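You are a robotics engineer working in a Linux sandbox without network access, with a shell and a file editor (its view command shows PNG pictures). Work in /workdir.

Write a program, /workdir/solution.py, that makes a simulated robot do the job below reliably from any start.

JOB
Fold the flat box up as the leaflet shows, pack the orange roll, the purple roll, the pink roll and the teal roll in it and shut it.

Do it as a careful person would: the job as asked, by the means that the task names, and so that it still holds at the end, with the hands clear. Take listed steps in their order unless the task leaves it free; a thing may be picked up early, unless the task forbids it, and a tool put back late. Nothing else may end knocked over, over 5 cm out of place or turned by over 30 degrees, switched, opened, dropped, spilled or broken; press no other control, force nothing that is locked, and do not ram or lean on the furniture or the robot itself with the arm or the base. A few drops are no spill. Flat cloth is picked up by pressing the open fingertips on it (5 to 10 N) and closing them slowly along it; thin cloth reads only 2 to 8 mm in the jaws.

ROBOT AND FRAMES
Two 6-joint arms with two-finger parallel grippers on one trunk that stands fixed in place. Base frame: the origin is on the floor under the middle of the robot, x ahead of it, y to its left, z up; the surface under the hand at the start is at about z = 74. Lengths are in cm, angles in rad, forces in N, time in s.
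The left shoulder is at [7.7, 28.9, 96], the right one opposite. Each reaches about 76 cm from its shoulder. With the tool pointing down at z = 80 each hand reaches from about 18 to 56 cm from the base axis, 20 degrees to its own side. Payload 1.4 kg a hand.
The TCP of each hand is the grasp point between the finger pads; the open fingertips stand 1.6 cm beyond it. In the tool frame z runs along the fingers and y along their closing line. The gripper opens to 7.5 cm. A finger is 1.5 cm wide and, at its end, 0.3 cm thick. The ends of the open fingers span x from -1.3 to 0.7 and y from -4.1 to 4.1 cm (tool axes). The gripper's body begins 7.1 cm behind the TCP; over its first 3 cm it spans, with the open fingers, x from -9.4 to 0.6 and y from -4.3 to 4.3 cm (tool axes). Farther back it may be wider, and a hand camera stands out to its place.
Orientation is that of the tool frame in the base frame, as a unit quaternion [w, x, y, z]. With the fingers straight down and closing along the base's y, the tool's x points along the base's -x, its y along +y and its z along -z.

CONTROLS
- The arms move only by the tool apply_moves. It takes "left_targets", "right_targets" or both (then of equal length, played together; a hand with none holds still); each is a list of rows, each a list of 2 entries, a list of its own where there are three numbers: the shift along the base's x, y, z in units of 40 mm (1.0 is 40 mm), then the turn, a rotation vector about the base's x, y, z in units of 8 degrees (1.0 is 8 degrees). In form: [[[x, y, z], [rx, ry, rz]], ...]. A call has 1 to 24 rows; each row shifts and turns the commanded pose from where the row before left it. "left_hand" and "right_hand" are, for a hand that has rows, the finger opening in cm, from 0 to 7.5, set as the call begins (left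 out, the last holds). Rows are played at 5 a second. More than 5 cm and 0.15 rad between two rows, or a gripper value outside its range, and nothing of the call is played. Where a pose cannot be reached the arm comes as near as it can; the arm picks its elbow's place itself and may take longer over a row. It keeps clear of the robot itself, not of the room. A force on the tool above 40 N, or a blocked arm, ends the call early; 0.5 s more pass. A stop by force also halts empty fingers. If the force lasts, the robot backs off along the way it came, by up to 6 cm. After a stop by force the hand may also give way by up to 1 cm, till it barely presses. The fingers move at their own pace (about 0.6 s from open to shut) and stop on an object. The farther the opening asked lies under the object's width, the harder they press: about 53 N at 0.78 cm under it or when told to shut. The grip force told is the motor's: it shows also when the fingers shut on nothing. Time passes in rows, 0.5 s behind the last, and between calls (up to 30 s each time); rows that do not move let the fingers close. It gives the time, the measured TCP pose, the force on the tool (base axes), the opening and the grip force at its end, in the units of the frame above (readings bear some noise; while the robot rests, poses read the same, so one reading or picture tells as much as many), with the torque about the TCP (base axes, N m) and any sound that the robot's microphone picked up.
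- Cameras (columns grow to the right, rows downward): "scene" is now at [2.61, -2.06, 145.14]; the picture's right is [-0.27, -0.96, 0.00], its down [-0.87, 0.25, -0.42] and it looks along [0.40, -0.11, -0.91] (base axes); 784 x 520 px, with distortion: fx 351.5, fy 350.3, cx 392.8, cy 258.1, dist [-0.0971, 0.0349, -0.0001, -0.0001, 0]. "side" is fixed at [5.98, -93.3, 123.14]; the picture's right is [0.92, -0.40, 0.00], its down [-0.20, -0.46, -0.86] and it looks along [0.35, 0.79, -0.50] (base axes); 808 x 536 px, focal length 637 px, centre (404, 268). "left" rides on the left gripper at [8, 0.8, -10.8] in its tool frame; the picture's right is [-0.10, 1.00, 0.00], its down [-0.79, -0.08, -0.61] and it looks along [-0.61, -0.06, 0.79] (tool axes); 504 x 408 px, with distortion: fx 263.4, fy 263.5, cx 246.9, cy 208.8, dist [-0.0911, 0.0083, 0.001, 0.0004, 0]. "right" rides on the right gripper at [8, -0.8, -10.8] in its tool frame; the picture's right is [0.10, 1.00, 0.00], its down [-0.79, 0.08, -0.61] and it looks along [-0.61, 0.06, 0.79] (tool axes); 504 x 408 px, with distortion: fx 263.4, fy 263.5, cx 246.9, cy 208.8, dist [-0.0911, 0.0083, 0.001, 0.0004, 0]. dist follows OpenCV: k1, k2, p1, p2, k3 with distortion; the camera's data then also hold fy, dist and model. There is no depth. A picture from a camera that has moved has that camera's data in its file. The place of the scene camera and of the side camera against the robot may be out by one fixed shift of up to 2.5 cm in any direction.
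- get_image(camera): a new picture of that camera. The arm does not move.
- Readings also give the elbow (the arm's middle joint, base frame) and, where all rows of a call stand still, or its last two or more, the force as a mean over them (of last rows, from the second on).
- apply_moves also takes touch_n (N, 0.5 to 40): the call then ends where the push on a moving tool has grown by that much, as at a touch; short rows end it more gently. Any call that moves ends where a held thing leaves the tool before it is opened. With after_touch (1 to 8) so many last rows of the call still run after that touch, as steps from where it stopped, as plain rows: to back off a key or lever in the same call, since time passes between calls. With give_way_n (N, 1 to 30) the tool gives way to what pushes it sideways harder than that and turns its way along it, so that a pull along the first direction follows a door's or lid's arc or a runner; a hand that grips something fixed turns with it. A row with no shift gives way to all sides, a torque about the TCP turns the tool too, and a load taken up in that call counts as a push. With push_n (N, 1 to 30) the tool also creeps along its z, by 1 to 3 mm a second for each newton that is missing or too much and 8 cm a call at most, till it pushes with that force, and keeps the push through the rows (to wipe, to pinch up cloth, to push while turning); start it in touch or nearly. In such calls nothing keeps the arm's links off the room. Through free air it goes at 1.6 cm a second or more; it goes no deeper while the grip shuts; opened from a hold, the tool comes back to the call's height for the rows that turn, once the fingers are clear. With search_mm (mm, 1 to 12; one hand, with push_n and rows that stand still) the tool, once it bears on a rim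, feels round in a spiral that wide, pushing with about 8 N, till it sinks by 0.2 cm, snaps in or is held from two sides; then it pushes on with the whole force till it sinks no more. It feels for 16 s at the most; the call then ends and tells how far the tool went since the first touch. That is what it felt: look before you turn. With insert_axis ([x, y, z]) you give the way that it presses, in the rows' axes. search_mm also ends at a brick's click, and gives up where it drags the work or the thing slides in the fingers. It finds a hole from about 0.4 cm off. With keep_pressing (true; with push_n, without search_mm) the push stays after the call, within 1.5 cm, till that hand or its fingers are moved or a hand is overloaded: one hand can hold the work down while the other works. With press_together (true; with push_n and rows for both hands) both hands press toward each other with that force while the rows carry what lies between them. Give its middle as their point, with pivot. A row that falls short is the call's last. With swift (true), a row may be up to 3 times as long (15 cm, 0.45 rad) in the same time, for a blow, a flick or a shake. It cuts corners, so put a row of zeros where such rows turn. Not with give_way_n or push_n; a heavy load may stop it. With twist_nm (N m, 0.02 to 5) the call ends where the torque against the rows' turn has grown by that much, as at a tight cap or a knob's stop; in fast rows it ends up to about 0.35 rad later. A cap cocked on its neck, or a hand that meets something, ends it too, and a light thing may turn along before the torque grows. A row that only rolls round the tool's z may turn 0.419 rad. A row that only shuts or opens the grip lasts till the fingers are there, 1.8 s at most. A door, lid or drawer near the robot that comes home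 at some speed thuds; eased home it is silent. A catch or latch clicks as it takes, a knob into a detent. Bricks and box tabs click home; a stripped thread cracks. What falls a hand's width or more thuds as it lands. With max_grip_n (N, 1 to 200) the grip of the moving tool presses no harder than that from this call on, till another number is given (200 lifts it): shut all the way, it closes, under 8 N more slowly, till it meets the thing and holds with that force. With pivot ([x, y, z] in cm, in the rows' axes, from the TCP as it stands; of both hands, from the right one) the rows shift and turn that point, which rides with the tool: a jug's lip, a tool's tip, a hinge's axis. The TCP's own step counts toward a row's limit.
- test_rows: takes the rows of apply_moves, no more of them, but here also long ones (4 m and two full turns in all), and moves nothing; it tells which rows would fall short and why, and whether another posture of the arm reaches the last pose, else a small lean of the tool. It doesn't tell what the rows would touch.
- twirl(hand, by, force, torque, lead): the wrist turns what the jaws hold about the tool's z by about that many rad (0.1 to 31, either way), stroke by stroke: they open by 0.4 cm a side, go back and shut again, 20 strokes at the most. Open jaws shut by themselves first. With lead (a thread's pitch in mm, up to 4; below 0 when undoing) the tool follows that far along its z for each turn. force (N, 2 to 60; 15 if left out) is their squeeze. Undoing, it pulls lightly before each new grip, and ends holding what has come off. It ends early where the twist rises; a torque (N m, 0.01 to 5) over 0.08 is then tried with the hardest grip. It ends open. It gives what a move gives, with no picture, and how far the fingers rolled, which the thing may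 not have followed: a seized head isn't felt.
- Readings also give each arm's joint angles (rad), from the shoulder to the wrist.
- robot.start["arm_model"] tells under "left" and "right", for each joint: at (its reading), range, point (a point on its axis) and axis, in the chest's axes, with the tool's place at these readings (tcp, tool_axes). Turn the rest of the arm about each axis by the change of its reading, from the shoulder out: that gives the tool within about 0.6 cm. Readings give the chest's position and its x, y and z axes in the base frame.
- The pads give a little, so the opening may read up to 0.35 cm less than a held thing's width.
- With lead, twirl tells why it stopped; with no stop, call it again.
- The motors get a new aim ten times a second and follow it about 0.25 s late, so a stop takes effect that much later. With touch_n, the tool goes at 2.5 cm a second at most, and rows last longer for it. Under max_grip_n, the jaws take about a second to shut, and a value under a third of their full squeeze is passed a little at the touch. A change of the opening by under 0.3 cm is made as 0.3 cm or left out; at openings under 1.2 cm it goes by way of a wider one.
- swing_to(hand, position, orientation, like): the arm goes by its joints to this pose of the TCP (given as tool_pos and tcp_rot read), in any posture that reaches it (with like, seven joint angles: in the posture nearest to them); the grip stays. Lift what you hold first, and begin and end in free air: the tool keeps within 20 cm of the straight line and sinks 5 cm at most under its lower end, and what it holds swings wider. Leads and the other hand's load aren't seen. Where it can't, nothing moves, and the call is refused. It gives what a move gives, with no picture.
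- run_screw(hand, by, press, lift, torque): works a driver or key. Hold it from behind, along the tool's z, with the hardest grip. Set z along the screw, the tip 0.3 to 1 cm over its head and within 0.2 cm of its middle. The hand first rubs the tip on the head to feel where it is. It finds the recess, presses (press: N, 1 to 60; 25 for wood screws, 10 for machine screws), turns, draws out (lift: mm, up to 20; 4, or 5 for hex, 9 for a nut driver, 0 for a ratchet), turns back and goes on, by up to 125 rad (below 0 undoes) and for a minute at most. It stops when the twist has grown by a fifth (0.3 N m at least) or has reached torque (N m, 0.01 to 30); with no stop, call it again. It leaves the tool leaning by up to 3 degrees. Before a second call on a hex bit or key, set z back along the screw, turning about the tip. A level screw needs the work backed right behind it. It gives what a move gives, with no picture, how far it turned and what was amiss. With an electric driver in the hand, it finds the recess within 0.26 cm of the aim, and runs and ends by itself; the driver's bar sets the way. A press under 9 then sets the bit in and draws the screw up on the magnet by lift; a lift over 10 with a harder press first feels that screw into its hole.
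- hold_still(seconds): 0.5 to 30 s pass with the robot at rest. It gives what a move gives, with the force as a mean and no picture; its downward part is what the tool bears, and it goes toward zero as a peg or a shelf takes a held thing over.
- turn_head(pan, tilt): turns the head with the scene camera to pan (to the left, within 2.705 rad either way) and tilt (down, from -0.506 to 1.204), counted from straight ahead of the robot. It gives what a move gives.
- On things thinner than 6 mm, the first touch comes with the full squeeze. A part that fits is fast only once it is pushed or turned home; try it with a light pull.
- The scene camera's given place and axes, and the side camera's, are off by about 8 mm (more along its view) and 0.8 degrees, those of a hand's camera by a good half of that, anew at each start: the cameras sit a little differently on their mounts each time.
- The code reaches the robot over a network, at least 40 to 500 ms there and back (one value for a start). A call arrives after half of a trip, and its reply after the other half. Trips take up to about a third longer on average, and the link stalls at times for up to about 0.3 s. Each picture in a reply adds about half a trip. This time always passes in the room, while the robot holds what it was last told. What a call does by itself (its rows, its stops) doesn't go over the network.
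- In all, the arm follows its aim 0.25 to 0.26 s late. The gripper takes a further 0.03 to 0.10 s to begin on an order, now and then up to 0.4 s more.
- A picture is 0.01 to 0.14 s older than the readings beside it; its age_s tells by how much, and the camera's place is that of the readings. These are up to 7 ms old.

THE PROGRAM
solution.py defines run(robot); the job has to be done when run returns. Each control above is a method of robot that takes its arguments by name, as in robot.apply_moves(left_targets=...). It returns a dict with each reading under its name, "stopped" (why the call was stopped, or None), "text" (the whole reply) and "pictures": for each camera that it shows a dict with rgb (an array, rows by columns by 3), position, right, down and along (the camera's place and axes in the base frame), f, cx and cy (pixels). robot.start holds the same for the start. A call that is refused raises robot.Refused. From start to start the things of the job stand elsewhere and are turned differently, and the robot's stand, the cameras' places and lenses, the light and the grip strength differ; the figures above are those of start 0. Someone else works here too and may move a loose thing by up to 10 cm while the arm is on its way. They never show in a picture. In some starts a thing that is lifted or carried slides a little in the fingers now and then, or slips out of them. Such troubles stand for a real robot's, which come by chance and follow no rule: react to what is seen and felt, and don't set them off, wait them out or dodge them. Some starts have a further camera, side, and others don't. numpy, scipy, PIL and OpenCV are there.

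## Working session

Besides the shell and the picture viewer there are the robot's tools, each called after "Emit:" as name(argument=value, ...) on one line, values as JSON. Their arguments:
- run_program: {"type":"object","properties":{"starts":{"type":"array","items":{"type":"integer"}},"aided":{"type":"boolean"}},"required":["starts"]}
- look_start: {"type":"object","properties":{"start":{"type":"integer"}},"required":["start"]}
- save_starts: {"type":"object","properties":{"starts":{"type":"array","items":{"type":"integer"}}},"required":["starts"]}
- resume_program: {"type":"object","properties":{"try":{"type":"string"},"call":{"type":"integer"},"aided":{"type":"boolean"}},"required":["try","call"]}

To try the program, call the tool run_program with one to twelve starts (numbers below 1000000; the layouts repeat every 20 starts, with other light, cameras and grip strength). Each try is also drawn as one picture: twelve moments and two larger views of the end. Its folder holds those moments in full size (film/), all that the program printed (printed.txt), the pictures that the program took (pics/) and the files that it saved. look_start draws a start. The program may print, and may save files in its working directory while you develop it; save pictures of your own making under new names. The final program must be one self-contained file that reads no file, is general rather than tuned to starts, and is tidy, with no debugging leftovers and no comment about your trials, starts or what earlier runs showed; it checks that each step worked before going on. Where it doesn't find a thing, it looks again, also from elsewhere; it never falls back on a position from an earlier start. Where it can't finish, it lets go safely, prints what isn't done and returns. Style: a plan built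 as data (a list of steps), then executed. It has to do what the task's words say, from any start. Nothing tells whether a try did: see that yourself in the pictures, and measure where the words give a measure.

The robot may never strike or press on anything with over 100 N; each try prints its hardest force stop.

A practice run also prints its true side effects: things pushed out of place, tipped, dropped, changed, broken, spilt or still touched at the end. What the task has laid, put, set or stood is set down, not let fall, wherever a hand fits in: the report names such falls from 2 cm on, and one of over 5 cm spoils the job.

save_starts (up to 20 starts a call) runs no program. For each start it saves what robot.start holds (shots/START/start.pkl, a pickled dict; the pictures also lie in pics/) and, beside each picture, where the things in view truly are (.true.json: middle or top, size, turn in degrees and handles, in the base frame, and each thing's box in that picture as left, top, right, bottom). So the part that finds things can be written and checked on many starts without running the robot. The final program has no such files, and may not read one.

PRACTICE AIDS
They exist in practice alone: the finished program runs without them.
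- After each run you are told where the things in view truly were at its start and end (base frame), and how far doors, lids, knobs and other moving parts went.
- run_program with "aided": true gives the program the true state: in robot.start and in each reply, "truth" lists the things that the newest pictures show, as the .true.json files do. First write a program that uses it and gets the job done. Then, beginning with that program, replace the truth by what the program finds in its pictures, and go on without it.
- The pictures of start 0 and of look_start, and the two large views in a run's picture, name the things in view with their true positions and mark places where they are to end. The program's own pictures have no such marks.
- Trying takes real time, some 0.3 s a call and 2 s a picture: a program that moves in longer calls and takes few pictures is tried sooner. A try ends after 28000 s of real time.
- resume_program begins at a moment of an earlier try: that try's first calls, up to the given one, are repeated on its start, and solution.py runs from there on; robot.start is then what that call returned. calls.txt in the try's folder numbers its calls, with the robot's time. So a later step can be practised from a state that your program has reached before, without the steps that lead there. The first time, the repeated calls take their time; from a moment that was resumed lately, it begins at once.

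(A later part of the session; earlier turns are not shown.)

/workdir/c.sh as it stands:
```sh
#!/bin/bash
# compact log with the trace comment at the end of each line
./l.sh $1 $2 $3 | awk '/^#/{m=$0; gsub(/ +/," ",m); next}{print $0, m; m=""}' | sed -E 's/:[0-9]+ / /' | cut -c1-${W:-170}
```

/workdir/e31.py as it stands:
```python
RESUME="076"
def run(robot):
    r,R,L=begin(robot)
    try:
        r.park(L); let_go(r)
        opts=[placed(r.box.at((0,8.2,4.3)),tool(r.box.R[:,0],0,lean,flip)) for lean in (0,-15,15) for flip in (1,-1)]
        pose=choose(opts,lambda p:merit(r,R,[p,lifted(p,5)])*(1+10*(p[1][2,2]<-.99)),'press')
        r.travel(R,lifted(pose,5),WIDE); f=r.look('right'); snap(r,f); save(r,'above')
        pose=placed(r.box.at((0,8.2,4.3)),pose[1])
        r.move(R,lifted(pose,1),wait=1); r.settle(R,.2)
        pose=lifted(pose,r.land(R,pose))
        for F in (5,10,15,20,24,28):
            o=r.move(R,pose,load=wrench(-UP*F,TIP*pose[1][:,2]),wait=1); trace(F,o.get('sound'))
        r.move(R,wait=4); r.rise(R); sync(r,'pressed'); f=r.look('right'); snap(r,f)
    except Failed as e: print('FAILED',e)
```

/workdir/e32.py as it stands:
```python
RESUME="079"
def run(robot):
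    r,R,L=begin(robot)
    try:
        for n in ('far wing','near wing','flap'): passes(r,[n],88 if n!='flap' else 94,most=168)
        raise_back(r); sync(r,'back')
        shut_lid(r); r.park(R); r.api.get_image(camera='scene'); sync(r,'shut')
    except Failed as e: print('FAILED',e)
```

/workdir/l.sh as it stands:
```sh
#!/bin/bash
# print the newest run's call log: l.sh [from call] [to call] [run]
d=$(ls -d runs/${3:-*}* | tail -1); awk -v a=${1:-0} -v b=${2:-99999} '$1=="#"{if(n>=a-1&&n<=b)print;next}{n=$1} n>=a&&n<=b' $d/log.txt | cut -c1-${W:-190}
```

```bash
cd /workdir && ./c.sh 879 990 | grep -v "^[0-9]* \(land\|settle\)" | cut -c1-140
```

```text
879 brace L3 e0.3,-0.5,0.3 r-1,-1,0 F3,-4,4 T-7,-4,1 o0.0g41 d7/0.22/0.15 |  
880 brace L2 e0.3,-0.7,0.6 r-2,-1,0 F4,-5,7 T-5,1,4 o0.0g41 d10/0.30/0.19 |  
881 brace L1 e0.3,-0.8,0.7 r-2,-1,0 F4,-6,8 T-1,-6,6 o0.0g41 d10/0.30/0.19 |  
882 travel R24 e-0.4,-0.3,3.4 r-3,-4,1 F-3,3,-1 T-9,-2,5 o5.5g0 |  
883 travel R5 e-0.4,-0.1,-0.4 r0,1,0 F-3,2,1 T4,-11,0 o5.5g0 |  
885 twist R4 e-0.4,0.0,-0.2 r0,1,0 F0,0,2 T8,-3,-1 o5.5g0 |  
889 twist R6 e-0.2,0.4,0.8 r2,1,-1 F1,-2,2 T-14,11,-1 o5.5g0 | flap121 
890 twist R10 e0.1,0.0,-1.0 r0,0,-1 F5,-2,-3 T-11,-3,1 o0.2g58 | lid-2 fwg89 flap113 B36.6,-17.9,-7.0 
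891 twist R11 e0.3,-0.5,-1.3 r-1,0,-1 F4,-2,-4 T3,-3,11 o0.2g59 | bw27 lid15 fwg88 flap111 
892 twist R11 e-0.2,-0.6,-0.1 r-1,1,0 F-2,-3,0 T6,58,8 o0.2g59 | nbe88 bw70 lid9 
893 twist R13 e-0.2,0.3,-0.2 r1,1,-2 F0,0,1 T-1,4,-20 o0.2g59 | nbe84 bw38 lid1 fwg87 flap108 B36.4,-17.8,-8.0 
894 twist R4 e0.0,0.3,-0.2 r1,0,0 F0,0,1 T-3,4,-3 o3.0g0 | fbe80 nbe80 bw24 lid-1 
895 twist R3 e0.1,0.4,-0.1 r1,0,0 F-1,0,-2 T-3,-3,-5 o3.0g0 |  
896 let_go L5 e-0.1,0.3,0.3 r1,-1,0 F0,-1,0 T-4,0,1 o0.0g41 |  # shut (0, 30, 0)
897 rise L5 e0.0,0.3,-0.1 r1,-1,0 F-1,0,-3 T-4,-3,-3 o0.0g41 |  
898 travel L24 e-0.1,0.4,-0.4 r1,0,0 F0,-2,1 T4,-4,-3 o0.0g41 | flap96 # brace left [0. 8.3 4.2] [ 0. -0.5 -0.9]
907 brace L3 e0.1,0.2,0.0 r0,0,0 F0,-2,4 T-11,-5,-3 o0.0g41 |  
908 brace L3 e0.2,0.1,0.1 r0,0,0 F1,-2,7 T-13,-4,-4 o0.0g42 |  
909 travel R24 e-0.6,0.0,-0.4 r-1,1,-1 F0,0,0 T-2,6,0 o0.0g45 |  
910 travel R1 e-0.5,-0.1,-0.4 r-1,1,-1 F0,0,1 T-1,13,1 o0.0g46 |  
912 shut_lid R7 e-0.4,-0.1,-0.4 r-1,0,-1 F2,-2,0 T0,4,3 o0.0g45 |  
913 shut_lid R4 e-0.3,-0.2,-0.5 r-2,0,-1 F2,-3,-1 T-9,-1,5 o0.0g46 |  
914 shut_lid R6 e-0.1,-0.5,-0.6 r-2,-1,-1 F3,-2,0 T-7,-5,1 o0.0g46 | lid6 
915 shut_lid R6 e-0.1,-0.4,-0.6 r-2,-1,-1 F2,-3,0 T-4,-3,8 o0.0g45 | lid4 
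916 shut_lid R6 e-0.1,-0.5,-0.6 r-2,-1,-1 F4,-3,-1 T-7,-2,5 o0.0g45 | lid6 
917 shut_lid R6 e-0.1,-0.5,-0.5 r-2,-1,-1 F3,-2,1 T-7,5,5 o0.0g46 | lid8 
918 shut_lid R6 e-0.1,-0.4,-0.5 r-2,-1,-1 F3,-1,1 T-6,3,5 o0.0g46 | lid9 
919 shut_lid R4 e-0.2,-0.3,-0.4 r-1,0,-1 F3,-1,0 T8,1,4 o0.0g45 |  
920 shut_lid R4 e-0.2,-0.3,-0.4 r-2,0,-1 F4,-2,0 T3,1,6 o0.0g45 |  
921 shut_lid R4 e-0.4,-0.4,-0.3 r-2,0,-1 F1,-2,2 T3,-1,4 o0.0g45 | lid17 
922 shut_lid R4 e-0.4,-0.3,-0.2 r-2,0,0 F0,-1,3 T3,6,4 o0.0g45 | lid26 
923 shut_lid R2 e-0.5,-0.2,-0.1 r-1,0,-1 F0,-1,3 T1,1,2 o0.0g45 | lid28 
924 shut_lid R3 e-0.5,-0.1,-0.1 r-1,0,-1 F-1,-1,2 T7,1,5 o0.0g45 | lid36 
925 let_go L5 e0.1,0.4,0.3 r0,0,0 F-1,0,-1 T2,-9,2 o0.0g41 |  
926 rise L5 e0.2,0.3,-0.1 r0,0,0 F0,-1,-3 T1,-5,1 o0.0g41 |  
927 travel L22 e0.3,0.4,0.3 r1,0,0 F2,0,2 T-2,-9,1 o7.4g0 | nbe90 bw91 
928 shut_lid R6 e-0.5,-0.1,-0.1 r-1,0,-1 F0,-1,3 T5,1,2 o0.0g45 | lid44 
929 shut_lid R6 e-0.5,-0.1,-0.1 r-1,0,-1 F0,0,3 T3,4,0 o0.0g45 | lid52 
930 shut_lid R6 e-0.5,0.0,-0.2 r-1,0,-1 F0,-1,2 T7,3,1 o0.0g46 | lid60 
931 shut_lid R6 e-0.5,0.0,-0.1 r-1,0,-1 F0,0,3 T2,4,3 o0.0g45 | lid68 
932 shut_lid R6 e-0.5,0.1,-0.2 r-1,0,-1 F0,-1,2 T4,3,-1 o0.0g46 | lid76 
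933 shut_lid R6 e-0.5,0.1,-0.2 r-1,0,-1 F0,0,2 T1,3,4 o0.0g45 | lid84 
935 shut_lid R3 e-0.6,-0.5,-1.2 r-2,0,-1 F0,0,2 T5,6,2 o0.0g45 | lid88 B36.2,-18.2,-8.0 
936 shut_lid R3 e-0.8,-0.9,-2.0 r-4,0,-1 F0,0,4 T-1,5,3 o0.0g46 | lid92 B36.0,-18.5,-8.0 
937 shut_lid R3 e-0.7,-0.9,-1.9 r-4,0,-1 F0,-1,9 T5,-2,-1 o0.0g45 |  
938 shut_lid R3 e-0.6,-0.8,-1.7 r-4,0,-1 F1,-1,15 T9,-8,-2 o0.0g45 |  
939 shut_lid R5 e-0.8,-0.7,-1.9 r-3,1,-1 F0,-1,1 T0,-8,2 o0.0g46 |  
940 rise R14 e0.1,-0.3,-0.5 r-2,-2,-1 F0,-1,-1 T-1,-6,1 o0.0g45 | lid54 B37.1,-16.9,-11.0 
941 travel R24 e6.9,5.9,-1.3 r6,1,11 F2,-1,2 T6,-1,-2 o7.4g0 d9/0.23/0.28 | fbe86 nbe86 bw51 
942 travel R8 e-0.3,-0.1,-0.1 r-1,0,-1 F2,-1,2 T6,-3,-5 o7.4g0 |  
```

```bash
cd /workdir && ls && wc -l src/*.py devbot.py common.py e31.py e32.py && ls runs/080_start18 runs/080_start18/pics runs/080_start18/film
```

```text
__pycache__
c.sh
cam.py
common.py
devbot.py
dv.py
e17.py
e18.py
e19.py
e20.py
e21.py
e22.py
e23.py
e24.py
e25.py
e26.py
e27.py
e28.py
e29.py
e30.py
e31.py
e32.py
f.sh
flatfit.py
l.sh
lk.py
mk.sh
mock.py
mont.py
old
p.sh
pics
runs
shots
solution.py
src
start0
t11.py
t12.py
t13.py
t14.py
t15.py
t16.py
v
  274 src/a_geom.py
  196 src/b_vision.py
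  346 src/c_robot.py
   36 src/d_fold.py
  278 src/e_roll.py
  119 src/f_twist.py
  134 src/g_front.py
   52 src/h_lid.py
   90 devbot.py
   41 common.py
   15 e31.py
    8 e32.py
 1589 total
runs/080_start18:
calls.txt
film
film.png
log.txt
look_884.pkl
look_911.pkl
pics
printed.txt
solution.py
state.pkl

runs/080_start18/film:
00_958s.png
01_1008s.png
02_1062s.png
03_1118s.png
04_1179s.png
05_1245s.png
06_1315s.png
07_1384s.png
08_1458s.png
09_1465s.png
10_1483s.png
11_1483s.png

runs/080_start18/pics:
1012_scene.json
1012_scene.png
1021_scene.json
1021_scene.png
960_right.json
960_right.png
988_right.json
988_right.png
```

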